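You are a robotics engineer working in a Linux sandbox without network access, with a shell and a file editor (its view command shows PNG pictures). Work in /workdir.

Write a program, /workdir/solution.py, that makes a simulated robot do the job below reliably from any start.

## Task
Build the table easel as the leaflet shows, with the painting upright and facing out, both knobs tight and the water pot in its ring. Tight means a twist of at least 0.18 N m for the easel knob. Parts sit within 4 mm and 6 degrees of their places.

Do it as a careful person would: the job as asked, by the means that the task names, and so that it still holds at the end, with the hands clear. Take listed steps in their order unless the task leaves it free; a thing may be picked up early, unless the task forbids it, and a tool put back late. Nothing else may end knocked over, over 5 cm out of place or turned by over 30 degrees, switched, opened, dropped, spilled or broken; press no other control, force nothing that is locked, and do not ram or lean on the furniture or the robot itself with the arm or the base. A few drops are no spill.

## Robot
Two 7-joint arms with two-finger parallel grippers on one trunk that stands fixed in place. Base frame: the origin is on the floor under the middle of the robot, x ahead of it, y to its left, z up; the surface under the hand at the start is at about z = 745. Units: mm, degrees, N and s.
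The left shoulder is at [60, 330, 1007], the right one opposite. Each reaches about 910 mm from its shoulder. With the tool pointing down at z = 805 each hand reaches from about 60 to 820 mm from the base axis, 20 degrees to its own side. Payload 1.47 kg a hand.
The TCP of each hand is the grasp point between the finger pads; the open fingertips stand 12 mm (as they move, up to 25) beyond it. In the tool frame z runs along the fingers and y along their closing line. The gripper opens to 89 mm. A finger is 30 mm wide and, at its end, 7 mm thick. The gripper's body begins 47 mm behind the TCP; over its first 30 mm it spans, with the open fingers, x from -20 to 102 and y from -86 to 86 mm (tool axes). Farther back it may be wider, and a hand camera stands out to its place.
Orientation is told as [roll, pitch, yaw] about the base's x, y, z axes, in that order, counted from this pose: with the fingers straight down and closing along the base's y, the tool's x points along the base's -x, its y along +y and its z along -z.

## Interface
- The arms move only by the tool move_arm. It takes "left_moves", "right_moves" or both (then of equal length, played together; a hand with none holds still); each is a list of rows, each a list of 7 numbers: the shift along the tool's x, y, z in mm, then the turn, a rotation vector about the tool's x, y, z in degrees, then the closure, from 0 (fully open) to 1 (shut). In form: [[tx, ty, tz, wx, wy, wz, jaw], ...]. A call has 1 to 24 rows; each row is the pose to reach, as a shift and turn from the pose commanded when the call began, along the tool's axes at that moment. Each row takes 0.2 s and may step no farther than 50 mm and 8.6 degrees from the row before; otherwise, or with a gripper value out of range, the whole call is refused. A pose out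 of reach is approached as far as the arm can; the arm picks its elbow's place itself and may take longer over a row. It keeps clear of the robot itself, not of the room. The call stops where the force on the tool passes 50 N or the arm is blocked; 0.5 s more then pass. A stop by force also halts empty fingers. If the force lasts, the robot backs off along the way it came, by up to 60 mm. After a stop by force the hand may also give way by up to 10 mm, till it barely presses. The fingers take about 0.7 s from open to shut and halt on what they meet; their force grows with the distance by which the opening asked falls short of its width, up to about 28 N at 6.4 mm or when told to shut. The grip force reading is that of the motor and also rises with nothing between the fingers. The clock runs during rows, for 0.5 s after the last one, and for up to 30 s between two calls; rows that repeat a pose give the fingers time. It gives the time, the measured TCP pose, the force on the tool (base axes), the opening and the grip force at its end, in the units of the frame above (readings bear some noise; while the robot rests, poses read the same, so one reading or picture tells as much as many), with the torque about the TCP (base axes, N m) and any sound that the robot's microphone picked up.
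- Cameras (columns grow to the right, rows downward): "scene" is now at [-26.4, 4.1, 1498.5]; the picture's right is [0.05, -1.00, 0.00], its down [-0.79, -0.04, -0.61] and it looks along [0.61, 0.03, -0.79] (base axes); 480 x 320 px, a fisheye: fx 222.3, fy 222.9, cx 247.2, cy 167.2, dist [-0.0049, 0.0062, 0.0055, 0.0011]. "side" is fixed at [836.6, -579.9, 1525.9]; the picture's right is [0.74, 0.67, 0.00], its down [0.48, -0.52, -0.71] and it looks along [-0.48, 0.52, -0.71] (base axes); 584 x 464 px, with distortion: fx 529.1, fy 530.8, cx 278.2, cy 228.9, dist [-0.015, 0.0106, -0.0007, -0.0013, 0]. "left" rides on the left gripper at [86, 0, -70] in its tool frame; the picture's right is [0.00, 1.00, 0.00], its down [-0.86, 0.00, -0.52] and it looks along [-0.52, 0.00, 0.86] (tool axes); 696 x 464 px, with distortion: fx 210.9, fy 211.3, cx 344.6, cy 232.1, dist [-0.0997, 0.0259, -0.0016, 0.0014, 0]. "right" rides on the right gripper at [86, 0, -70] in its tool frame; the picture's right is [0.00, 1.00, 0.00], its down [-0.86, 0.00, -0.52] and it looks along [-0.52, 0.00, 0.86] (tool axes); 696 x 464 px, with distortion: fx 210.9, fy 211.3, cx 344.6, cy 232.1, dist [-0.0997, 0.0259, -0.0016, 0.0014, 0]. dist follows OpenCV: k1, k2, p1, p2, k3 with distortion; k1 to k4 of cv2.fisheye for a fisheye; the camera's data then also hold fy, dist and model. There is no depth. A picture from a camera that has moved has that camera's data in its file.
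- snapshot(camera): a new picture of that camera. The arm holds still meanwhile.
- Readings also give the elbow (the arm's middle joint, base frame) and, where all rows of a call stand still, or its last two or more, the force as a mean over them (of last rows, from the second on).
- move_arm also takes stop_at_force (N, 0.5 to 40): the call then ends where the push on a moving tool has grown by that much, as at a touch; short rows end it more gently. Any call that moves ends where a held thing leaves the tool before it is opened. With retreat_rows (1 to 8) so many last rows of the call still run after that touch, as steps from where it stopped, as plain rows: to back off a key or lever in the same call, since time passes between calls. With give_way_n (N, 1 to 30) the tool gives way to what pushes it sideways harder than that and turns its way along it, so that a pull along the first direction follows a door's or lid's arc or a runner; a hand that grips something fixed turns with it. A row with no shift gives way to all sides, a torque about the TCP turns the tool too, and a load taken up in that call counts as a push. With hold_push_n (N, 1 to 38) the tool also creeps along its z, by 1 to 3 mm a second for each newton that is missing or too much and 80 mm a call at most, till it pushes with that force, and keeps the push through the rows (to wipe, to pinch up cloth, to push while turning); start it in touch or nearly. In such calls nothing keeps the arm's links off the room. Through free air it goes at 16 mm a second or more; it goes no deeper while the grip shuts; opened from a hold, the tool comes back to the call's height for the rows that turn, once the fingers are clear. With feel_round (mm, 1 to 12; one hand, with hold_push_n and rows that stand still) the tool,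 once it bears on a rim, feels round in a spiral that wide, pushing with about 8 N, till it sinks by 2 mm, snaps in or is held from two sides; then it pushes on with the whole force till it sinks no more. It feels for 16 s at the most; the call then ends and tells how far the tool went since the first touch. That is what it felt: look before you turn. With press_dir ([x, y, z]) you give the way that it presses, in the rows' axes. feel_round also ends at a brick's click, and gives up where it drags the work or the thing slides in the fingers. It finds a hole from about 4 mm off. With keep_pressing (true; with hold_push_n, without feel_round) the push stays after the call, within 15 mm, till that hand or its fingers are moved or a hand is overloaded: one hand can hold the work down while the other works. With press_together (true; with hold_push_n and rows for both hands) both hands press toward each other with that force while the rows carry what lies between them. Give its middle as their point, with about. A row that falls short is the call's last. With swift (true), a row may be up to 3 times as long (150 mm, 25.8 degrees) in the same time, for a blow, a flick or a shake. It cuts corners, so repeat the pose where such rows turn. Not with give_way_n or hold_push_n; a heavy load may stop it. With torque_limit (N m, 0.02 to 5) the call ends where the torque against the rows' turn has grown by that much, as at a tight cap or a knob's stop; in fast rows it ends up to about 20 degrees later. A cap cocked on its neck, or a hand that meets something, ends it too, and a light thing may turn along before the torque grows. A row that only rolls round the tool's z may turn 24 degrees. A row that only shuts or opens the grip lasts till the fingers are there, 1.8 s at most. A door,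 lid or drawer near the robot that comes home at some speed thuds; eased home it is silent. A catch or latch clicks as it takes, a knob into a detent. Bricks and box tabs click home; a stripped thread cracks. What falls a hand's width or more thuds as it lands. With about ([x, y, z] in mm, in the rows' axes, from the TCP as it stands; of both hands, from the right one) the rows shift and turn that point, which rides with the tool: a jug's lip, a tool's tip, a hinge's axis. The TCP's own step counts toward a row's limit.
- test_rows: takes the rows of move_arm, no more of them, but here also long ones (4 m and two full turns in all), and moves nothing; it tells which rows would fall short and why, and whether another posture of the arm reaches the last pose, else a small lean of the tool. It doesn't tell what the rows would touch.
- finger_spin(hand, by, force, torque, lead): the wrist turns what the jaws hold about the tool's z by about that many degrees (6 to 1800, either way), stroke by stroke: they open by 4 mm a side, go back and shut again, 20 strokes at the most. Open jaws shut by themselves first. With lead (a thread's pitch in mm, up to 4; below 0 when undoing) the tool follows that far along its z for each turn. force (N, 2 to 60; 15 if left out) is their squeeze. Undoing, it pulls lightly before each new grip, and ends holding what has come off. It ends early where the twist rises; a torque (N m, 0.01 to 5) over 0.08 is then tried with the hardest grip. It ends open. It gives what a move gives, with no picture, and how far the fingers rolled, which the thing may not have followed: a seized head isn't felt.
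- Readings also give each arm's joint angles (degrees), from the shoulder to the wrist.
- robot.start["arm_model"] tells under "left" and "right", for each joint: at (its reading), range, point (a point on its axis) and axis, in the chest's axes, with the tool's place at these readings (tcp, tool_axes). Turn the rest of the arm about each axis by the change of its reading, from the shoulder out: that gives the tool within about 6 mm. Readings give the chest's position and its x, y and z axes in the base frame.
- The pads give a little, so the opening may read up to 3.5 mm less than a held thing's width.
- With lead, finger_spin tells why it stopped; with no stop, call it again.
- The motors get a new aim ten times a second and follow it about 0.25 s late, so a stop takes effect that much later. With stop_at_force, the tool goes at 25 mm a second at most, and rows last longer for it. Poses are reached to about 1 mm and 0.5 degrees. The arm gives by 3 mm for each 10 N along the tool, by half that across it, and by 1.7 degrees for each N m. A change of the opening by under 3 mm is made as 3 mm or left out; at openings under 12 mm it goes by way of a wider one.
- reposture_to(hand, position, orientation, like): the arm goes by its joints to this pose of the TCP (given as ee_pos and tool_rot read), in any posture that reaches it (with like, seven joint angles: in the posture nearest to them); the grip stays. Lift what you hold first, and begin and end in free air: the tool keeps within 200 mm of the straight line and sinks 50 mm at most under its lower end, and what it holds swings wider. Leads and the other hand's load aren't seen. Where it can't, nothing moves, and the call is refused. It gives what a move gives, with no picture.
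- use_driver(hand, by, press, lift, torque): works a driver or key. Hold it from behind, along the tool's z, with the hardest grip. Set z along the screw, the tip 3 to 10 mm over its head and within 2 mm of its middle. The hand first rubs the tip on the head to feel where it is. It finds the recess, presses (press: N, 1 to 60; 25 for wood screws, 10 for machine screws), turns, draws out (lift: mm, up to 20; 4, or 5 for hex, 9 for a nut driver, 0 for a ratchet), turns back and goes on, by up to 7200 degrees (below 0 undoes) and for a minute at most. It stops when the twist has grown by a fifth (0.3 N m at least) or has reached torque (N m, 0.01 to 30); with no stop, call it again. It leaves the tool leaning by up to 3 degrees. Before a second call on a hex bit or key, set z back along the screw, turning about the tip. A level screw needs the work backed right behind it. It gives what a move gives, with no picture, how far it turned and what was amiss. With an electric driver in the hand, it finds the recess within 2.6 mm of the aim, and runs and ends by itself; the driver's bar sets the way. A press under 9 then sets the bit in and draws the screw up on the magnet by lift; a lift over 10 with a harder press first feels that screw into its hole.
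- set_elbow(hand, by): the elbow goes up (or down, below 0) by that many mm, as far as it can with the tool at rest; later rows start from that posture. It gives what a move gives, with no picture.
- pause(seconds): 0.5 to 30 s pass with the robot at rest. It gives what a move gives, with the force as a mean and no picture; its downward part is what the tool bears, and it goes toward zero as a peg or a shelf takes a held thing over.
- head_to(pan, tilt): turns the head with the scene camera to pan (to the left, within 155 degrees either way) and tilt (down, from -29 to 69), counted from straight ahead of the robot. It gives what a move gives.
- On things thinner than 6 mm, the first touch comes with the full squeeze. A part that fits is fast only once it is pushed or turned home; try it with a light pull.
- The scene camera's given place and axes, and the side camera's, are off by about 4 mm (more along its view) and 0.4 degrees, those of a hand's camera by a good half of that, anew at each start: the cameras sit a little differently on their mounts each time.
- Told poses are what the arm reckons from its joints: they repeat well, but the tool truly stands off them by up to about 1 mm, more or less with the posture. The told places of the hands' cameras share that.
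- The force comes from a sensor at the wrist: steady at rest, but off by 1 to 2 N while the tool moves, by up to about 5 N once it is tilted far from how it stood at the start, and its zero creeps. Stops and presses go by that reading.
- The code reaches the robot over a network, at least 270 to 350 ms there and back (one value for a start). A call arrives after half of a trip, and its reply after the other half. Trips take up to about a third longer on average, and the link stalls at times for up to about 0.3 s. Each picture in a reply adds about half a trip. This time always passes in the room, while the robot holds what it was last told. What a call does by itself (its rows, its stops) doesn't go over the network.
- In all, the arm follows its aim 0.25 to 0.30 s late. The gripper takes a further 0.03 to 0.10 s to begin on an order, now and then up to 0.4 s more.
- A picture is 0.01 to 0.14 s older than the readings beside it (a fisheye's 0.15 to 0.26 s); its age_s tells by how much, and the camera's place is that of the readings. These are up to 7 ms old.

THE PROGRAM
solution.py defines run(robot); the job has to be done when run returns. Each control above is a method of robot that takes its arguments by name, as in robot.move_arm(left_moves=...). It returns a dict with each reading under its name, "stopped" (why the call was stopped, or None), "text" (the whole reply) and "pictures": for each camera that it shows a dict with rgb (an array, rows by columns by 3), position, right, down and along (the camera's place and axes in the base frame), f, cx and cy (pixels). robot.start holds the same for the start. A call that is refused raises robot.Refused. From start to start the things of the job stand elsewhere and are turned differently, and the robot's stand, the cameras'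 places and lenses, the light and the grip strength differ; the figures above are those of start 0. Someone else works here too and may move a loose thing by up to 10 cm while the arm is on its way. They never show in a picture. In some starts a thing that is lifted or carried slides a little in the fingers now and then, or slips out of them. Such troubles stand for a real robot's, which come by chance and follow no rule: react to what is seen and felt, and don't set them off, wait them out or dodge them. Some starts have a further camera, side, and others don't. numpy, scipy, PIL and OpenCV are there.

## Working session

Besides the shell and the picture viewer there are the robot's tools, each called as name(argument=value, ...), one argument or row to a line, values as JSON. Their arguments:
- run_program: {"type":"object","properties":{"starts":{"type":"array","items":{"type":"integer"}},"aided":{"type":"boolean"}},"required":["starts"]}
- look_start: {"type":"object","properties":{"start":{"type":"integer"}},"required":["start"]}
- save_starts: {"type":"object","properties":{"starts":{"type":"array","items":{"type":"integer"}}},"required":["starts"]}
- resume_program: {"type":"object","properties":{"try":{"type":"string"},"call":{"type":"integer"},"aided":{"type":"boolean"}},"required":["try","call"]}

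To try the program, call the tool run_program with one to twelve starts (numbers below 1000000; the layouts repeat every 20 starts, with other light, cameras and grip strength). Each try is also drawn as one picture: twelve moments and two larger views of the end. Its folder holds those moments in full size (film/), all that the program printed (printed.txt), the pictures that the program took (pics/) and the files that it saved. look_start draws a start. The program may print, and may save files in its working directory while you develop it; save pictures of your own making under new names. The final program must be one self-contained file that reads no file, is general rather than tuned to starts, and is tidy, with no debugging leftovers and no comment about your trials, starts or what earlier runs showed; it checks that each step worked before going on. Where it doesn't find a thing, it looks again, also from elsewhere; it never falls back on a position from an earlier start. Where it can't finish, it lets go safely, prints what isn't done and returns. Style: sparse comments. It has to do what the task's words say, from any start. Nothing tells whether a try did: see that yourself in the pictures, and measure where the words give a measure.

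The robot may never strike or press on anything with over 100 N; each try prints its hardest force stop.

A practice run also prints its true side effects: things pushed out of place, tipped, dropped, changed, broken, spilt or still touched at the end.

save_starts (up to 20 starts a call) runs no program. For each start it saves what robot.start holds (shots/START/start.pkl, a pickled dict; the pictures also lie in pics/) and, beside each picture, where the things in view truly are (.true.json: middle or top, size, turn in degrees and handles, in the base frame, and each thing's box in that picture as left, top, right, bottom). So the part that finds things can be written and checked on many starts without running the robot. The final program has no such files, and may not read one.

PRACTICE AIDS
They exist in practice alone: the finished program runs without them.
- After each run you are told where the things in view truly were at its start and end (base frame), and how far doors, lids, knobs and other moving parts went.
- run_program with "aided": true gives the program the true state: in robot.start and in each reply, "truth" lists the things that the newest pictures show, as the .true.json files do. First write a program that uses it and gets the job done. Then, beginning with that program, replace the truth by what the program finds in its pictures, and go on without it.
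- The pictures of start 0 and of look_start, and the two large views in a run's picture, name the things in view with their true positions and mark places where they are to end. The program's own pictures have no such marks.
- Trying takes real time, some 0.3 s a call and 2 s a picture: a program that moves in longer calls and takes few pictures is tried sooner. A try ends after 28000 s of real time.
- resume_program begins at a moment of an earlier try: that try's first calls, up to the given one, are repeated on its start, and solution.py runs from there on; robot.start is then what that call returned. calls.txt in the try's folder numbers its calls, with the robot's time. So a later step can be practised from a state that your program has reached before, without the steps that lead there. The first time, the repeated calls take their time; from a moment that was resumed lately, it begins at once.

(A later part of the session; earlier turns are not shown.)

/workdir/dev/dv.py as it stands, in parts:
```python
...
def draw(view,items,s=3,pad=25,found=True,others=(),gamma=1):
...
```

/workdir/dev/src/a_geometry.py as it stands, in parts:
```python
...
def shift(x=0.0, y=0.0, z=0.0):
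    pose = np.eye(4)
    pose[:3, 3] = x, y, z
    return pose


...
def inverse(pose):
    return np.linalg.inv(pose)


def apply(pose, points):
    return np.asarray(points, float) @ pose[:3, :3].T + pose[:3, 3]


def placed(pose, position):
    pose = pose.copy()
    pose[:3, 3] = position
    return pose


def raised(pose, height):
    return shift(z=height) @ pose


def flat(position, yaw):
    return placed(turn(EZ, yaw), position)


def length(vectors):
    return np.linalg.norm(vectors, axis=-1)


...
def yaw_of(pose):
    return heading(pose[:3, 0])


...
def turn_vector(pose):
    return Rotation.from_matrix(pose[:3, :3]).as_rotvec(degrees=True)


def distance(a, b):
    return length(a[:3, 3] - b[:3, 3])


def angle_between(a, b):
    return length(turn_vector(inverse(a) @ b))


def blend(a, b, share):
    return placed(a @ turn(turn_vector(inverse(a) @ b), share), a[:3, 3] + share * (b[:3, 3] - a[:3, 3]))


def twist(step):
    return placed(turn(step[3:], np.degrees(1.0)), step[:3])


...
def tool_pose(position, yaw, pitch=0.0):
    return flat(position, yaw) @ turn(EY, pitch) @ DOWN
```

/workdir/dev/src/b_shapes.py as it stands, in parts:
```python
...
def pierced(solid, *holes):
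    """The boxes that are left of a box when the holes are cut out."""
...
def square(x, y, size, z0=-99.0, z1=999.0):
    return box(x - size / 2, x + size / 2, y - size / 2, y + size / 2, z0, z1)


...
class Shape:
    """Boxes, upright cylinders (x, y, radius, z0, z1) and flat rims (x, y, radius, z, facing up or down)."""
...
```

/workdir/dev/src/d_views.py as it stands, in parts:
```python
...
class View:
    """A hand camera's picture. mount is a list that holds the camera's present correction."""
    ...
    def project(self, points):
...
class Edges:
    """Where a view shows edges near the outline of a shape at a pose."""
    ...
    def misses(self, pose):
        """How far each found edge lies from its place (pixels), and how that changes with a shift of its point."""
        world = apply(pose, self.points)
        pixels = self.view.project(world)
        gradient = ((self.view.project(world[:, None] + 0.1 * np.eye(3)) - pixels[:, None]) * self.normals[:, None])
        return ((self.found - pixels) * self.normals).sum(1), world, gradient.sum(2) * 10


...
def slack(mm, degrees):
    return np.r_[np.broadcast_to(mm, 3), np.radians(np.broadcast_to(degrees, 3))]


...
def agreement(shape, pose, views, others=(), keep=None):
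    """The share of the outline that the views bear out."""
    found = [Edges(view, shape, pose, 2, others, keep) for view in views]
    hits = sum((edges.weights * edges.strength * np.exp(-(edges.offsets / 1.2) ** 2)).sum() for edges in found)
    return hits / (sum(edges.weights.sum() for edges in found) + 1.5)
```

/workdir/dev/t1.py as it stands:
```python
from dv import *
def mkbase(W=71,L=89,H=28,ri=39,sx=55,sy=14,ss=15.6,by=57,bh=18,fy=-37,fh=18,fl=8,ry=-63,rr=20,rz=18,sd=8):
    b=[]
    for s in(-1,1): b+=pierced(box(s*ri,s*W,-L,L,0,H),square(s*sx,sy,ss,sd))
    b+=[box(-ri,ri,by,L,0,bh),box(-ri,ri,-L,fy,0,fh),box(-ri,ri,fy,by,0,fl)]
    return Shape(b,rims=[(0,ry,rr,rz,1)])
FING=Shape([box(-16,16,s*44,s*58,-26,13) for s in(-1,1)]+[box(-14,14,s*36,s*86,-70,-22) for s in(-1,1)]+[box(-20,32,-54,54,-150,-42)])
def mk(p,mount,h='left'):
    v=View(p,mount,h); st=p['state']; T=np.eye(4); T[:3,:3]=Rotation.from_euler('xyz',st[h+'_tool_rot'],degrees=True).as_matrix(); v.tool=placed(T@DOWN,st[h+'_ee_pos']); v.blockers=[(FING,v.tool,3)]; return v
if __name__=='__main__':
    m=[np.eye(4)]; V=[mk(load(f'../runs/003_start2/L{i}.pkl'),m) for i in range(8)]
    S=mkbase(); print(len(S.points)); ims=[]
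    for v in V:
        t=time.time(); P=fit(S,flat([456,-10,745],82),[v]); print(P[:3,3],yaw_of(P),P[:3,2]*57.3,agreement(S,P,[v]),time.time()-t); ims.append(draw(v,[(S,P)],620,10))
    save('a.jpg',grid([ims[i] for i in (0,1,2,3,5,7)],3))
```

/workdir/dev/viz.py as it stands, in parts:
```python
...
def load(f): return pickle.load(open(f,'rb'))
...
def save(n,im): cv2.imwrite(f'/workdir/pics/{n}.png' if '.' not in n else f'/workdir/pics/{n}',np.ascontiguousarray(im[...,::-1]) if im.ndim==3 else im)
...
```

View /workdir/pics/a.jpg

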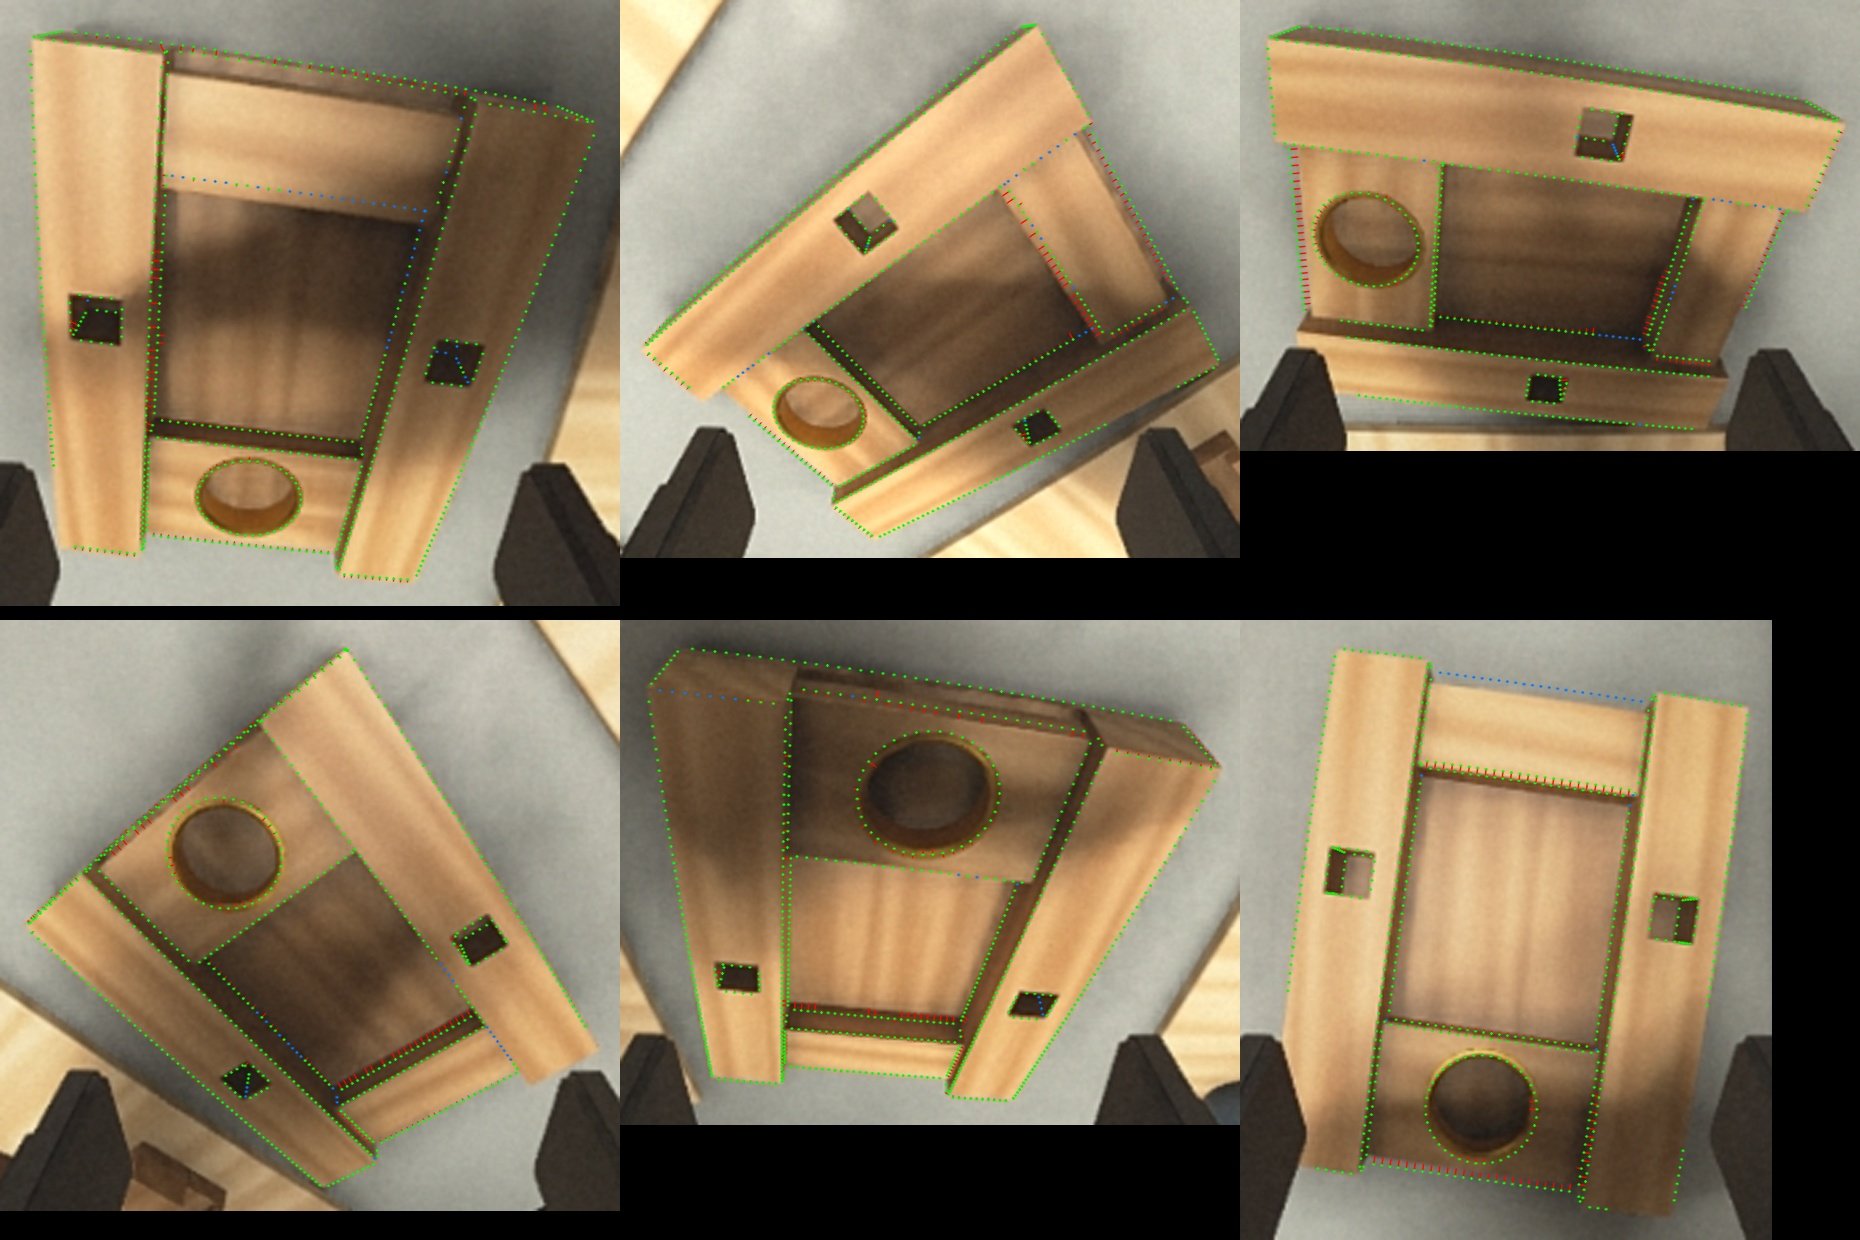

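```bash
cd /workdir/dev; cat >> dv.py <<'E'
def lines(shape,vp,reach=3,minw=6):
    """per model edge: least-squares offset from (view,pose) pairs"""
    G={}
    for v,P in vp:
        e=Edges(v,shape,P,reach); miss,w,g=e.misses(P); g=g@P[:3,:3]
        for p,m,gg,st,wt in zip(e.points,miss,g,e.strength,e.weights):
            i=np.argmin(length(shape.points-p))
            if length(shape.points[i]-p)>1e-6: continue
            t=shape.tangents[i]; ax=np.argmax(abs(t))
            if abs(t[ax])<.99999: continue
            G.setdefault((ax,*[round(float(p[k]),1) if k!=ax else None for k in range(3)]),[]).append((*gg,m,st*wt))
    for k,r in sorted(G.items(),key=lambda a:str(a[0])):
        r=np.array(r); w=r[:,4].copy()
        if w.sum()<minw: continue
        for _ in range(8):
            A=r[:,:3]; d=np.linalg.solve(A.T@(w[:,None]*A)+np.eye(3)*.05,A.T@(w*r[:,3])); res=r[:,3]-A@d; w=r[:,4]/(1+(res/.4)**2)
        print('xyz'[k[0]],[None if a is None else a for a in k[1:]],'->',[None if a is None else round(float(a+b),1) for a,b in zip(k[1:],d)],'n',int(w.sum()),'res',round(float(np.median(abs(res))),2))
E
cat > t2.py <<'E'
from t1 import *
def mkbase(W=71,L=89,H=28,ri=39,sx=55,sy=14,ss=15.6,by=54,bh=20,fy=-36,fh=20,fl=8,ry=-61,rr=20,rz=20,sd=8,L2=86):
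    b=[]
    for s in(-1,1): b+=pierced(box(s*ri,s*W,-L,L,0,H),square(s*sx,sy,ss,sd))
    b+=[box(-ri,ri,by,L2,0,bh),box(-ri,ri,-L2,fy,0,fh),box(-ri,ri,-L,L,0,fl)]
    return Shape(b,rims=[(0,ry,rr,rz,1)])
m=[np.eye(4)]; V=[mk(load(f'../runs/003_start2/L{i}.pkl'),m) for i in range(8)]
S=mkbase(); vp=[]
for v in V:
    P=fit(S,flat([456,-10,745],82),[v]); vp.append((v,P)); print(P[:3,3],round(yaw_of(P),2),P[:2,2]*57.3,round(agreement(S,P,[v]),2))
lines(S,vp)
from scipy.optimize import least_squares
C=[inverse(v.told)@P for v,P in vp]
pts=np.array([[55,14,28],[-55,14,28],[0,-61,20],[0,70,20.]])
for name,TT in (('cam',[v.told for v in V]),('tcp',[v.tool@inverse(V[0].tool)@V[0].told for v in V])):
    def res(x): return np.concatenate([(apply(T@twist(x[:6])@c,pts)-apply(vp[0][1]@twist(x[6:]),pts)).ravel() for T,c in zip(TT,C)])
    r=least_squares(res,np.zeros(12)); print(name,r.x[:3],np.degrees(r.x[3:6]),(vp[0][1]@twist(r.x[6:]))[:3,2:].T*[[57.3],[1]],r.fun.std()); print(r.fun.reshape(8,4,3).mean(1).T)
E
python3 t2.py
```

```text
[457.58  -7.39 744.33] 82.03 [ 0.78 -0.53] 0.73
[455.63  -6.91 744.33] 82.01 [ 0.4  -0.45] 0.78
[453.99  -7.94 744.4 ] 82.06 [ 0.46 -0.5 ] 0.74
[453.82 -10.61 745.27] 82.01 [ 0.19 -0.11] 0.72
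[454.64 -12.12 745.26] 81.99 [0.02 0.11] 0.75
[455.12 -12.23 745.98] 81.87 [0.35 0.14] 0.62
[453.8   -8.84 744.54] 82.0 [ 0.54 -0.15] 0.79
[457.33  -7.93 744.62] 81.95 [0.27 0.08] 0.78
x [None, -36.0, 20.0] -> [None, -36.4, 18.6] n 150 res 0.13
x [None, -86.0, 20.0] -> [None, -86.0, 19.3] n 119 res 0.17
x [None, -89.0, 0.0] -> [None, -88.5, 1.9] n 42 res 0.34
x [None, -89.0, 28.0] -> [None, -89.0, 29.2] n 59 res 0.21
x [None, -89.0, 8.0] -> [None, -89.3, 7.9] n 10 res 0.36
x [None, 21.8, 28.0] -> [None, 21.8, 27.9] n 33 res 0.23
x [None, 21.8, 8.0] -> [None, 21.7, 7.4] n 7 res 0.52
x [None, 54.0, 20.0] -> [None, 54.3, 21.5] n 130 res 0.2
x [None, 6.2, 28.0] -> [None, 6.2, 28.2] n 43 res 0.12
x [None, 86.0, 20.0] -> [None, 83.8, 21.7] n 95 res 0.22
x [None, 89.0, 0.0] -> [None, 88.6, 0.0] n 13 res 0.35
x [None, 89.0, 28.0] -> [None, 89.0, 27.7] n 82 res 0.17
y [-39.0, None, 20.0] -> [-38.8, None, 18.1] n 30 res 0.14
y [-39.0, None, 28.0] -> [-39.0, None, 28.1] n 269 res 0.09
y [-39.0, None, 8.0] -> [-39.4, None, 5.7] n 60 res 0.09
y [-47.2, None, 28.0] -> [-47.4, None, 28.2] n 21 res 0.09
y [-62.8, None, 28.0] -> [-62.9, None, 27.8] n 23 res 0.08
y [-71.0, None, 0.0] -> [-71.0, None, 0.6] n 73 res 0.09
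y [-71.0, None, 28.0] -> [-71.0, None, 28.0] n 298 res 0.1
y [20.0, None, 20.0] -> [18.8, None, 20.4] n 3 res 0.3
y [39.0, None, 20.0] -> [39.2, None, 17.8] n 43 res 0.44
y [39.0, None, 28.0] -> [39.0, None, 28.1] n 247 res 0.1
y [39.0, None, 8.0] -> [39.1, None, 6.1] n 104 res 0.12
y [47.2, None, 28.0] -> [47.3, None, 28.2] n 25 res 0.06
y [62.8, None, 28.0] -> [62.7, None, 28.0] n 22 res 0.08
y [62.8, None, 8.0] -> [62.6, None, 7.1] n 5 res 0.16
y [71.0, None, 28.0] -> [71.1, None, 27.9] n 273 res 0.13
z [-71.0, -89.0, None] -> [-71.5, -88.5, None] n 9 res 0.19
z [39.0, 89.0, None] -> [39.4, 89.0, None] n 7 res 0.13
z [71.0, -89.0, None] -> [70.9, -88.6, None] n 5 res 0.2
cam [-1.99 -1.08 -1.26] [-0.04 -0.08 -0.12] [[  0.32  -0.2   57.3 ]
 [456.31  -9.81 745.53]] 0.3279392687380319
[[-0.   -0.08 -0.01  0.09 -0.33  0.38 -0.08  0.03]
 [ 0.02  0.17  0.28 -0.17  0.08  0.01 -0.12 -0.26]
 [-0.52 -0.62 -0.52  0.31  0.28  0.66  0.1   0.31]]
tcp [-3.09 -1.54 -0.7 ] [-0.12  0.19 -0.34] [[  0.29  -0.31  57.3 ]
 [456.    -9.74 744.68]] 0.32581090165373
[[ 0.41 -0.28 -0.45  0.28 -0.09  0.08 -0.18  0.22]
 [-0.16  0.07 -0.07  0.15 -0.08  0.38 -0.18 -0.12]
 [-0.26 -0.64 -0.32  0.07  0.35  0.34  0.04  0.43]]
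```

```bash
cd /workdir/dev; cat > src/c_parts.py <<'E'


# ---------------------------------------------------------------- the kit (origins on the underside, front is -y)

SPAN, SOCKET_Y, RING_Y = 55.0, 14.0, -61.0
SIDES = (-1, 1)

BASE = Shape([piece for s in SIDES for piece in pierced(box(s * 39, s * 71, -89, 89, 0, 28),
                                                        square(s * SPAN, SOCKET_Y, 15.6, 6))]
             + [box(-39, 39, -89, 89, 0, 6), box(-39, 39, 54, 84, 0, 22), box(-39, 39, -86, -36, 0, 18)],
             rims=[(0, RING_Y, 18, 18.5, 1)], spacing=4)
UPRIGHT = Shape([square(0, 0, 15, 0, 218)], [(0, 0, 3, 218, 238)])
RISER = Shape(pierced(square(0, 0, 32, 0, 22), square(0, 0, 16.2)), spacing=2)
LEDGE = Shape(pierced(box(-90, 90, -13, 18, 0, 24), *[square(s * SPAN, 0, 16.2) for s in SIDES])
              + [box(-90, 90, -38, -13, 0, 10), box(-90, 90, -38, -31, 0, 18)])
PAINTING = Shape([box(-75, 75, -7.5, 7.5, 0, 120)], spacing=4)
CLAMP = Shape(pierced(box(-75, 75, -13, 13, 0, 35), *[square(s * SPAN, 0, 16.2) for s in SIDES])
              + [box(-75, 75, -40, -13, 8, 18), box(-75, 75, -40, -33, 0, 18)])
RAIL = Shape([box(-75, 75, -12, 12, 0, 10)], rims=[(s * SPAN, 0, 3.75, z, up) for s in SIDES
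                                                   for z, up in ((0, -1), (10, 1))])
KNOB = Shape(cylinders=[(0, 0, 14, 0, 25)], spacing=2)
POT = Shape(cylinders=[(0, 0, 17, 0, 36)], rims=[(0, 0, 14.5, 36, 1)])
E
cat > ex.py <<'E'


def reach_of_tips(width):
    return np.sqrt(55 ** 2 - (width / 2 - 8.9) ** 2) - 30

def hand_shape(width):
    tip, half = reach_of_tips(width), width / 2
    return Shape([box(-16, 16, s * half, s * (half + 14), tip - 40, tip) for s in SIDES]
                 + [box(-14, 14, s * (half - 6), s * (half + 46), -70, tip - 38) for s in SIDES]
                 + [box(-20, 32, -54, 54, -150, -42)], spacing=50)
import pickle
np.set_printoptions(suppress=True,linewidth=200,precision=2)
class A:
    def __init__(s,robot,h,S):
        s.r,s.h,s.S=robot,h,S; s.mount=[np.eye(4)]; s.aim=s.pose; s.jaw=max(0,1-s.get('width')/88.8) if s.get('grip_force')<5 else 1
    def get(s,k): return np.array(s.S['last'][s.h+'_'+k])
    @property
    def pose(s):
        T=np.eye(4); T[:3,:3]=Rotation.from_euler('xyz',s.get('tool_rot'),degrees=True).as_matrix(); return placed(T@DOWN,s.get('ee_pos'))
    def play(s,poses,**kw):
        b=inverse(s.aim); rows=[[*map(float,(b@p)[:3,3]),*map(float,turn_vector(b@p)),float(s.jaw)] for p in poses]
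        r=s.S['last']=s.r.move_arm(**{s.h+'_moves':rows},**kw); s.aim=poses[-1]
        if r['stopped'] or 'hold_push_n' in kw or 'give_way_n' in kw or distance(s.aim,s.pose)>6: s.aim=s.pose
        return r
    def go(s,*targets,step=40,**kw):
        poses=[s.aim]
        for t in targets:
            a=poses[-1]; n=max(1,int(np.ceil(max(distance(a,t)/step,angle_between(a,t)/8))))
            poses+=[blend(a,t,(i+1)/n) for i in range(n)]
        poses=poses[1:]
        for i in range(0,len(poses),24):
            r=s.play(poses[i:i+24],**kw)
            if r['stopped']: break
        return r
    def grip(s,w):
        s.jaw=float(np.clip(1-w/88.8,0,1)); return s.play([s.aim])
    def say(s,tag,ref=None):
        r=s.S['last']; extra=[l for l in r['text'].split('\n') if not l.startswith(('left_','right_','chest','head','t:','left joints','right joints'))]
        p=s.pose
        print(r['t'],tag,(p[:3,3] if ref is None else p[:3,3]-ref[:3,3]),s.get('tool_rot'),'F',s.get('wrist_force'),'M',s.get('moment'),'w',s.get('width'),s.get('grip_force'),*extra)
    def view(s,name):
        r=s.r.snapshot(camera=s.h); p=dict(r['pictures'][s.h]); v=View(p,s.mount,s.h); v.tool=s.pose
        v.blockers=[(hand_shape(float(s.get('width'))),v.tool,2.5)]
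        p['state']={k:x for k,x in s.S['last'].items() if k not in('pictures','text')}; p['truth']=r.get('truth'); p['mount']=s.mount[0]; p['hand']=s.h; p['aim']=s.aim
        pickle.dump(p,open(name+'.pkl','wb')); v.truth=r.get('truth'); return v
def tpose(truth,name,shape,i=0):
    t=sorted([t for t in truth if t['name']==name],key=lambda t:t['centre'][1])[i]
    return flat(t['centre'],t['yaw'])@shift(*-shape.middle)
def calib(arm,base,specs,tag):
    from scipy.optimize import least_squares
    V=[]
    for i,(y,pt,d) in enumerate(specs):
        T=tool_pose([0,0,0],y,pt); arm.go(placed(T,apply(base,[0,0,14])-apply(T,np.array([86,0,-70])+d*np.array([-.517,0,.856])))); V.append(arm.view(f'{tag}{i}'))
    C=[inverse(v.pose)@fit(BASE,base,[v]) for v in V]
    pts=np.array([[55,14,28],[-55,14,28],[0,-61,20],[0,70,20.]])
    def res(x): return np.concatenate([(apply(v.told@twist(x[:6])@c,pts)-apply(base@twist(x[6:]),pts)).ravel()/.5 for v,c in zip(V,C)]+[x[:6]/slack(2,.25),x[9:11]/.001])
    r=least_squares(res,np.zeros(12)); arm.mount[0]=twist(r.x[:6]); base=base@twist(r.x[6:])
    print('calib',r.x[:3],np.degrees(r.x[3:6]),base[:3,3],yaw_of(base),r.fun.std()*.5)
    return base
E
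cat > mk.sh <<'E'
#!/bin/bash
cd /workdir/dev; cat src/a_*.py src/b_*.py src/c_*.py src/d_*.py ex.py $1 > ../solution.py; python3 -m py_compile ../solution.py
E
chmod +x mk.sh; cat > e1.py <<'E'
def run(robot):
    S={'last':robot.start}; L=A(robot,'left',S); R=A(robot,'right',S); T=robot.start['truth']
    R.go(tool_pose([380,-330,1100],-90))
    base=tpose(T,'easel base',BASE)
    L.go(tool_pose([420,40,1040],0))
    base=calib(L,base,[(0,30,200),(0,0,180),(90,0,200),(179,0,190),(135,0,330),(60,15,150)],'cal')
    a0=L.aim.copy(); ref=None
    for i,d in enumerate([(0,0,0),(.3,0,0),(.6,0,0),(.9,0,0),(1.2,0,0),(1.5,0,0),(1.2,0,0),(.9,0,0),(.6,0,0),(0,0,0),(0,1,0),(0,0,0),(0,0,5),(0,0,0),(20,0,0),(0,0,0),(-20,0,0),(0,0,0)]):
        L.go(shift(*d)@a0); v=L.view(f's{i}'); P=fit(BASE,base,[v],reaches=(3,2,1.5))
        c=apply(base,[0,0,28]); X=[base@inverse(P)@v.pose, v.pose, v.tool]
        if ref is None: ref=[apply(inverse(x),c) for x in X]
        print(d,'seen,cam,tcp',*[apply(x,r)-c-d for x,r in zip(X,ref)])
    L.go(tool_pose([420,60,1050],90))
    up=tpose(T,'easel upright',UPRIGHT,0)
    g=tool_pose(apply(up,[0,0,200]),yaw_of(up)+180)
    L.go(shift(0,-50,80)@g); v=L.view('u0')
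    up=fit(UPRIGHT,up,[v],slack([5,5,.5],[3,3,3])); print('up',apply(up,[0,0,200]),up[:3,2])
    L.grip(40); L.go(raised(g,75)); L.view('u1'); L.go(g); L.view('u2'); L.grip(0); L.say('grip'); L.view('u3')
    L.go(raised(g,70),step=15); L.say('lift'); L.view('u4')
    t=tool_pose(apply(base,[55,14,28+200]),yaw_of(base))
    L.go(raised(t,50),raised(t,5)); L.say('over'); L.view('u5')
    pickle.dump((base,L.mount,t),open('state.pkl','wb')); print(repr(base.tolist()),repr(L.mount[0].tolist()))
E
./mk.sh e1.py
```

```text
(no output)
```

run_program(
  starts=[2],
  aided=true,
)

```text
start 2: the program ran to its end; ended at 75 s after 64 calls; force stops 0; side effects: ea post1 is still touched; picture: runs/004_start2/film.png
truly, at the start (base frame, mm): easel base middle [456.0, -10.0, 759.0], turned 82.0 degrees; easel upright middle [575.0, 290.0, 872.0], turned -90.0 degrees; riser block middle [482.0, 300.0, 764.0], turned 89.0 degrees; easel upright middle [575.0, 220.0, 872.0], turned -90.0 degrees; riser block middle [485.0, 209.0, 764.0], turned 16.0 degrees; canvas ledge middle [422.0, 220.0, 765.0], turned -90.0 degrees; flower painting middle [570.0, -260.0, 813.0], turned -90.0 degrees; clamp bar middle [425.0, -333.0, 767.0], turned -90.0 degrees; head rail middle [340.0, 220.0, 766.0], turned -90.0 degrees; blue water pot middle [322.0, -204.0, 771.0], turned 132.0 degrees; easel knob middle [489.0, -417.0, 757.0], turned 159.0 degrees; easel knob middle [329.0, -427.0, 757.0], turned 77.0 degrees; easel parts board middle [460.0, 220.0, 761.0], turned -90.0 degrees; easel fittings board middle [460.0, -260.0, 758.0], turned -90.0 degrees; easel leaflet middle [798.0, -7.0, 878.0], turned -72.0 degrees
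truly, at the end (base frame, mm): easel base middle [456.0, -10.0, 759.0], turned 82.0 degrees; easel upright middle [575.0, 290.0, 872.0], turned -90.0 degrees; riser block middle [482.0, 300.0, 764.0], turned 89.0 degrees; easel upright middle [450.0, 46.0, 896.0], turned -98.0 degrees; riser block middle [485.0, 209.0, 764.0], turned 16.0 degrees; canvas ledge middle [422.0, 220.0, 765.0], turned -90.0 degrees; flower painting middle [570.0, -260.0, 813.0], turned -90.0 degrees; clamp bar middle [425.0, -333.0, 767.0], turned -90.0 degrees; head rail middle [340.0, 220.0, 766.0], turned -90.0 degrees; blue water pot middle [322.0, -204.0, 771.0], turned 132.0 degrees; easel knob middle [489.0, -417.0, 757.0], turned 159.0 degrees; easel knob middle [329.0, -427.0, 757.0], turned 77.0 degrees; easel parts board middle [460.0, 220.0, 761.0], turned -90.0 degrees; easel fittings board middle [460.0, -260.0, 758.0], turned -90.0 degrees; easel leaflet middle [798.0, -7.0, 878.0], turned -72.0 degrees
calib [-1.86 -1.54 -0.73] [-0.06 -0.04 -0.09] [456.18  -9.9  745.09] 82.01431059575401 0.2072326823293058
(0, 0, 0) seen,cam,tcp [0. 0. 0.] [0. 0. 0.] [ 0. -0.  0.]
(0.3, 0, 0) seen,cam,tcp [-0.3   0.01 -0.01] [-0.3  0.   0. ] [-0.3 -0.   0. ]
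(0.6, 0, 0) seen,cam,tcp [-0.6   0.01 -0.01] [-0.59 -0.    0.  ] [-0.6 -0.  -0.1]
(0.9, 0, 0) seen,cam,tcp [ 0.11  0.1  -0.09] [-0.01 -0.18  0.1 ] [ 0.3 -0.  -0.1]
(1.2, 0, 0) seen,cam,tcp [-0.23  0.1  -0.01] [-0.31 -0.19  0.2 ] [-0.1 -0.  -0.1]
(1.5, 0, 0) seen,cam,tcp [-0.52  0.1  -0.02] [-0.61 -0.19  0.2 ] [-0.4 -0.  -0.1]
(1.2, 0, 0) seen,cam,tcp [-0.23  0.1  -0.01] [-0.31 -0.2   0.2 ] [-0.1 -0.  -0.2]
(0.9, 0, 0) seen,cam,tcp [ 0.07  0.09 -0.03] [-0.01 -0.19  0.2 ] [ 0.2 -0.  -0.2]
(0.6, 0, 0) seen,cam,tcp [ 0.35  0.09 -0.  ] [ 0.29 -0.2   0.2 ] [ 0.5 -0.  -0.2]
(0, 0, 0) seen,cam,tcp [-0.06 -0.01  0.  ] [-0.21 -0.38  0.38] [ 0.  -0.2  0. ]
(0, 1, 0) seen,cam,tcp [-0.12  0.05 -0.01] [-0.42 -0.15  0.08] [ 0.  -0.  -0.1]
(0, 0, 0) seen,cam,tcp [-0.03 -0.05 -0.1 ] [-0.12 -0.23 -0.01] [-0.1 -0.2  0.1]
(0, 0, 5) seen,cam,tcp [-0.11  0.03  0.16] [-0.24 -0.21  0.29] [ 0.  -0.1  0.4]
(0, 0, 0) seen,cam,tcp [ 0.04 -0.03  0.29] [ 0.08 -0.05  0.41] [ 0.2 -0.1  0.3]
(20, 0, 0) seen,cam,tcp [ 0.03  0.5  -0.3 ] [-0.14  0.41 -0.2 ] [-0.04 -0.18  0.  ]
(0, 0, 0) seen,cam,tcp [ 0.03 -0.47  0.33] [-0.39 -0.78  0.41] [-0.07 -0.64  0.06]
(-20, 0, 0) seen,cam,tcp [ 0.12 -0.27  0.22] [-0.05 -0.44  0.3 ] [ 0.47 -0.24  0.2 ]
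(0, 0, 0) seen,cam,tcp [ 0.04 -0.22  0.1 ] [ 0.01 -0.38  0.21] [ 0.4 -0.2  0.2]
up [574.91 219.14 952.94] [ 0.   -0.01  1.  ]
67.7 grip [575.  219.6 953. ] [-0.1 -0.1 90.1] F [0.  0.1 0.1] M [-0.01  0.02  0.  ] w 14.8 22.5
70.9 lift [ 574.7  219.4 1022.8] [-0.1 -0.1 90.1] F [-0.1  0.2  0.1] M [-0.03  0.   -0.01] w 14.8 22.5
74.0 over [449.8  45.9 976.6] [ 0.  -0.1 82.2] F [ 0.   0.1 -0.2] M [-0.01  0.    0.  ] w 14.8 22.7
[[0.1389257559932927, -0.9903027474417482, 0.00032051679702435593, 456.1811645644329], [0.9903027678382744, 0.13892566270450055, -0.00029707569421436893, -9.900347064643782], [0.0002496668677441485, 0.0003586801366378228, 0.9999999045075028, 745.0871078830754], [0.0, 0.0, 0.0, 1.0]] [[0.9999985620283348, 0.0015087670116443483, -0.000774314772609986, -1.85726919569873], [-0.0015079571766583868, 0.9999983166074986, 0.0010453933816019897, -1.5416155116520458], [0.0007758907241826896, -0.0010442242448375535, 0.9999991537942973, -0.7325528729131117], [0.0, 0.0, 0.0, 1.0]]
```

```bash
cd /workdir/dev
cat >> dv.py <<'E'
if 'hand_shape' not in globals(): exec(open('/workdir/dev/ex.py').read().split('import pickle')[0])
def rd(st,h):
    T=np.eye(4); T[:3,:3]=Rotation.from_euler('xyz',st[h+'_tool_rot'],degrees=True).as_matrix(); return placed(T@DOWN,st[h+'_ee_pos'])
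def lv(f,mount=None,h=None):
    p=load(f); h=h or p['hand']; v=View(p,mount or [p.get('mount',np.eye(4))],h); st=p['state']; v.tool=rd(st,h); v.state=st; v.truth=p.get('truth'); v.aim=p.get('aim')
    v.blockers=[(hand_shape(st[h+'_width']),v.tool,2.5)]; return v
def tpose(truth,name,shape,i=0):
    t=sorted([t for t in truth if t['name']==name],key=lambda t:t['centre'][1])[i]
    return flat(t['centre'],t['yaw'])@shift(*-shape.middle)
E
python3 -c "
from dv import *
D='../runs/004_start2/'
base,m,t=load(D+'state.pkl'); ims=[]
for n in ['u0','u1','u2','u4','u5']:
    v=lv(D+n+'.pkl'); P=tpose(v.truth,'easel upright',UPRIGHT,0); P=fit(UPRIGHT,P,[v],slack([1,1,.5],[3,3,3]),(3,2,1.5)); print(n,apply(inverse(v.tool)@P,[[0,0,0],[0,0,200]]).ravel()); ims.append(draw(v,[(UPRIGHT,P)],3,30,gamma=.7))
c=v.project(P[:3,3]).astype(int); ims.append(cv2.resize(v.rgb[c[1]-30:c[1]+30,c[0]-30:c[0]+30],None,fx=7,fy=7,interpolation=cv2.INTER_CUBIC))
h=max(i.shape[0] for i in ims)
save('a.jpg',np.hstack([np.pad(i,((0,h-i.shape[0]),(0,0),(0,0))) for i in ims]))
"
```

```text
u0 [-50.12   0.28 280.33 -49.51  -0.29  80.34]
u1 [ -0.8    0.55 274.6   -1.8    0.22  74.61]
u2 [  0.06   0.48 200.85  -0.2    0.1    0.85]
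u4 [ -0.43  -0.67 199.8   -0.5   -1.21  -0.2 ]
u5 [  0.32   0.13 199.61  -0.09  -0.09  -0.39]
```

View /workdir/pics/a.jpg

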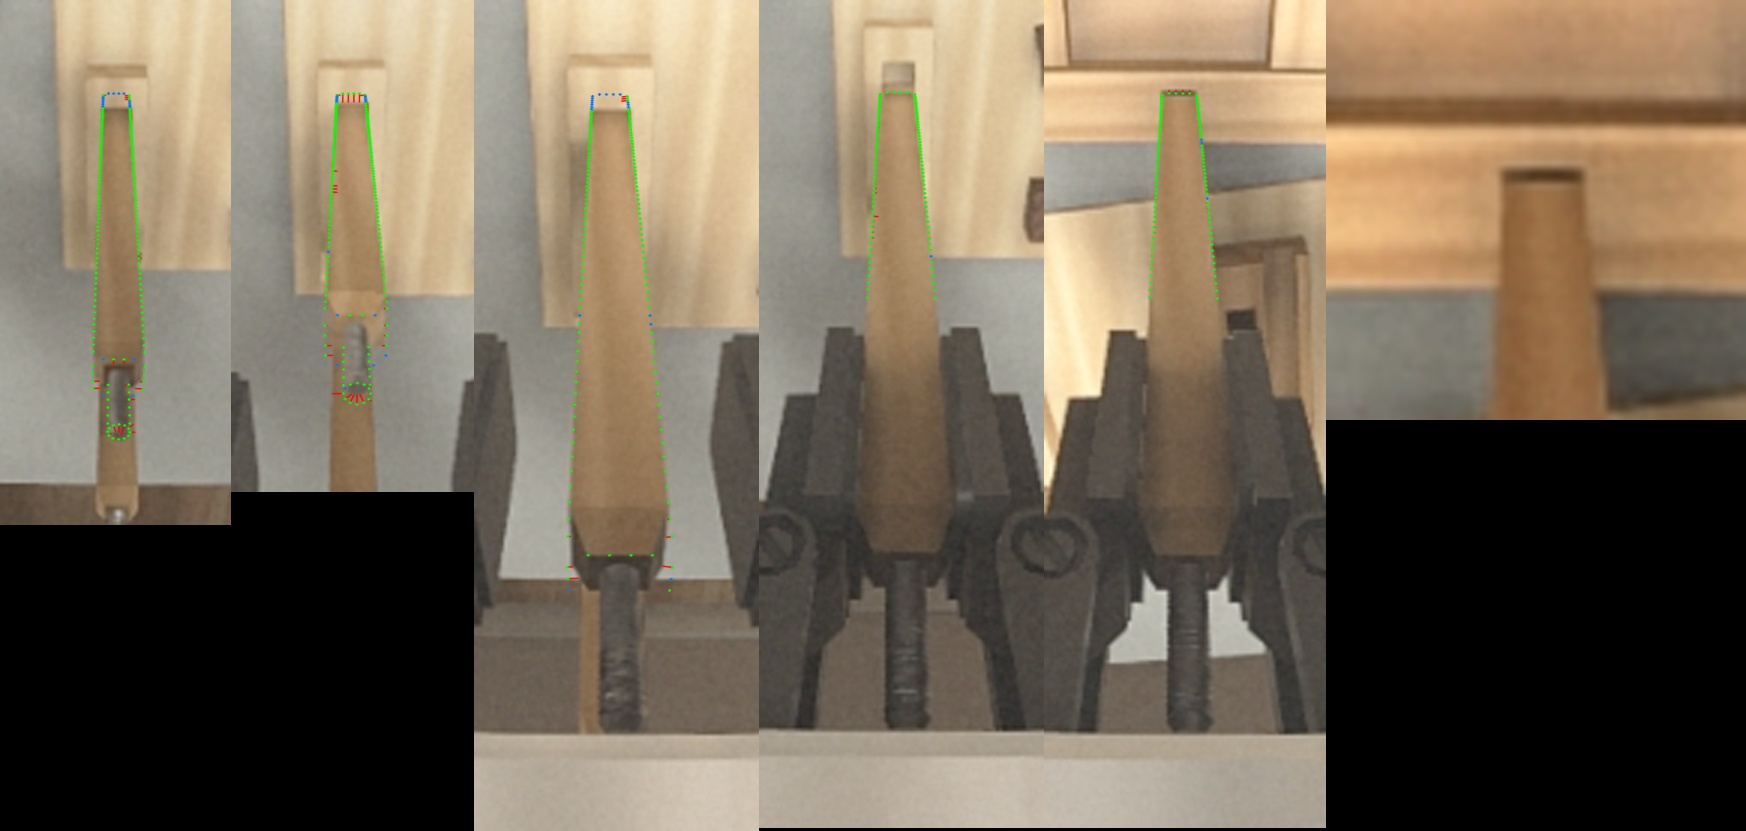

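```bash
cd /workdir/dev; python3 - <<'E'
import pickle
base,m,t=pickle.load(open('../runs/004_start2/state.pkl','rb'))
open('ex.py','a').write(f'''
B2=np.array({base.tolist()}); M2=np.array({m[0].tolist()})
def lookpose(target,y,pt,d):
    T=tool_pose([0,0,0],y,pt); return placed(T,np.array(target)-apply(T,np.array([86,0,-70])+d*np.array([-.517,0,.856])))
''')
E
cat > e2.py <<'E'
def run(robot):
    S={'last':robot.pause(seconds=.5)}; L=A(robot,'left',S); R=A(robot,'right',S); base=B2; L.mount[0]=M2
    t=tool_pose(apply(base,[55,14,28+200]),yaw_of(base)); L.aim=raised(t,5)
    R.go(tool_pose([360,-130,900],10),lookpose(apply(base,[55,14,45]),22,-35,175)); R.say('R')
    L.go(raised(t,25)); R.view('r0'); L.view('l0')
    for d in [(0,0),(.5,0),(1,0),(1.5,0),(2.5,0),(-.5,0),(-1,0),(-1.5,0),(-2.5,0),(0,.5),(0,1),(0,1.5),(0,2.5),(0,-.5),(0,-1),(0,-1.5),(0,-2.5)]:
        q=t@shift(*d,0)
        L.go(raised(q,4)); L.go(raised(q,-6),step=1.5,stop_at_force=2.5); L.say(d,t); L.go(raised(q,4))
    L.go(raised(t,4)); L.view('l1'); L.go(raised(t,-30),step=3,stop_at_force=4); L.say('down',t)
    L.go(raised(t,-30),step=2,stop_at_force=15); L.say('down2',t)
    L.go(raised(L.aim,3)); L.say('rel',t)
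    L.go(raised(L.aim,6),step=1,stop_at_force=10); L.say('pull',t)
    L.go(raised(t,-30),step=2,stop_at_force=10); L.say('down3',t)
    L.grip(40); L.say('open',t); L.view('l2'); L.go(raised(L.aim,70)); v=L.view('l3'); R.view('r1'); print(v.truth)
    L.go(tool_pose([450,200,1100],90))
    R.go(lookpose(apply(base,[55,14,215]),22,-55,150)); R.view('r2')
    R.go(tool_pose([380,-330,1100],-60))
E
./mk.sh e2.py
```

```text
(no output)
```

resume_program(
  try="004_start2",
  call=64,
  aided=true,
)

```text
start 2: the program ran to its end; ended at 179 s after 72 calls; force stops 0; side effects: none; picture: runs/005_start2/film.png
truly, at the start (base frame, mm): easel base middle [456.0, -10.0, 759.0], turned 82.0 degrees; easel upright middle [575.0, 290.0, 872.0], turned -90.0 degrees; riser block middle [482.0, 300.0, 764.0], turned 89.0 degrees; easel upright middle [575.0, 220.0, 872.0], turned -90.0 degrees; riser block middle [485.0, 209.0, 764.0], turned 16.0 degrees; canvas ledge middle [422.0, 220.0, 765.0], turned -90.0 degrees; flower painting middle [570.0, -260.0, 813.0], turned -90.0 degrees; clamp bar middle [425.0, -333.0, 767.0], turned -90.0 degrees; head rail middle [340.0, 220.0, 766.0], turned -90.0 degrees; blue water pot middle [322.0, -204.0, 771.0], turned 132.0 degrees; easel knob middle [489.0, -417.0, 757.0], turned 159.0 degrees; easel knob middle [329.0, -427.0, 757.0], turned 77.0 degrees; easel parts board middle [460.0, 220.0, 761.0], turned -90.0 degrees; easel fittings board middle [460.0, -260.0, 758.0], turned -90.0 degrees; easel leaflet middle [798.0, -7.0, 878.0], turned -72.0 degrees
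truly, at the end (base frame, mm): easel base middle [456.0, -10.0, 759.0], turned 82.0 degrees; easel upright middle [575.0, 290.0, 872.0], turned -90.0 degrees; riser block middle [482.0, 300.0, 764.0], turned 89.0 degrees; easel upright middle [450.0, 47.0, 870.0], turned -98.0 degrees; riser block middle [485.0, 209.0, 764.0], turned 16.0 degrees; canvas ledge middle [422.0, 220.0, 765.0], turned -90.0 degrees; flower painting middle [570.0, -260.0, 813.0], turned -90.0 degrees; clamp bar middle [425.0, -333.0, 767.0], turned -90.0 degrees; head rail middle [340.0, 220.0, 766.0], turned -90.0 degrees; blue water pot middle [322.0, -204.0, 771.0], turned 132.0 degrees; easel knob middle [489.0, -417.0, 757.0], turned 159.0 degrees; easel knob middle [329.0, -427.0, 757.0], turned 77.0 degrees; easel parts board middle [460.0, 220.0, 761.0], turned -90.0 degrees; easel fittings board middle [460.0, -260.0, 758.0], turned -90.0 degrees
.74 -22.51] [ 0.  -0.1 82. ] F [0.  0.1 0. ] M [-0.01  0.1   0.01] w 14.8 22.6 stopped in row 5 (left hand): the force on the tool changed by as much as was asked; the commanded pose now lies on the row's line, as far along as the tool got
168.9 open [  0.17   0.66 -22.71] [ 0.  -0.1 82. ] F [ 0.3  0.2 -0.1] M [-0.02  0.05  0.01] w 40.0 0.0
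[{'name': 'easel base', 'centre': [456.0, -10.0, 759.0], 'size': [142.0, 178.0, 28.0], 'yaw': 82.0, 'tilt': 0, 'foot_top_z': [745.0, 773.0]}, {'name': 'easel upright', 'centre': [575.0, 290.0, 872.0], 'size': [15.0, 15.0, 238.0], 'yaw': -90.0, 'tilt': 0, 'foot_top_z': [753.0, 991.0]}, {'name': 'riser block', 'centre': [482.0, 300.0, 764.0], 'size': [32.0, 32.0, 22.0], 'yaw': 89.0, 'tilt': 0, 'foot_top_z': [753.0, 775.0]}, {'name': 'easel upright', 'centre': [450.0, 47.0, 870.0], 'size': [15.0, 15.0, 238.0], 'yaw': -98.0, 'tilt': 0, 'foot_top_z': [751.0, 989.0]}, {'name': 'riser block', 'centre': [485.0, 209.0, 764.0], 'size': [32.0, 32.0, 22.0], 'yaw': 16.0, 'tilt': 0, 'foot_top_z': [753.0, 775.0]}, {'name': 'canvas ledge', 'centre': [422.0, 220.0, 765.0], 'size': [180.0, 56.0, 24.0], 'yaw': -90.0, 'tilt': 0, 'foot_top_z': [753.0, 777.0]}, {'name': 'flower painting', 'centre': [570.0, -260.0, 813.0], 'size': [150.0, 15.0, 120.0], 'yaw': -90.0, 'tilt': 0, 'foot_top_z': [753.0, 873.0]}, {'name': 'clamp bar', 'centre': [425.0, -333.0, 767.0], 'size': [150.0, 53.0, 35.0], 'yaw': -90.0, 'tilt': 8, 'foot_top_z': [746.0, 788.0]}, {'name': 'head rail', 'centre': [340.0, 220.0, 766.0], 'size': [150.0, 24.0, 10.0], 'yaw': -90.0, 'tilt': 0, 'foot_top_z': [761.0, 771.0]}, {'name': 'blue water pot', 'centre': [322.0, -204.0, 771.0], 'size': [34.0, 34.0, 36.0], 'yaw': 132.0, 'tilt': 0, 'foot_top_z': [753.0, 789.0]}, {'name': 'easel knob', 'centre': [489.0, -417.0, 757.0], 'size': [28.0, 28.0, 25.0], 'yaw': 159.0, 'tilt': 0, 'foot_top_z': [745.0, 770.0]}, {'name': 'easel knob', 'centre': [329.0, -427.0, 757.0], 'size': [28.0, 28.0, 25.0], 'yaw': 77.0, 'tilt': 180, 'foot_top_z': [745.0, 770.0]}, {'name': 'easel parts board', 'centre': [460.0, 220.0, 761.0], 'size': [240.0, 300.0, 32.0],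 'yaw': -90.0, 'tilt': 0, 'foot_top_z': [745.0, 777.0]}, {'name': 'easel fittings board', 'centre': [460.0, -260.0, 758.0], 'size': [240.0, 300.0, 26.0], 'yaw': -90.0, 'tilt': 0, 'foot_top_z': [745.0, 771.0]}, {'name': 'easel leaflet', 'centre': [798.0, -7.0, 878.0], 'size': [420.0, 193.0, 265.0], 'yaw': -72.0, 'tilt': 0, 'foot_top_z': [745.0, 1010.0]}]
```

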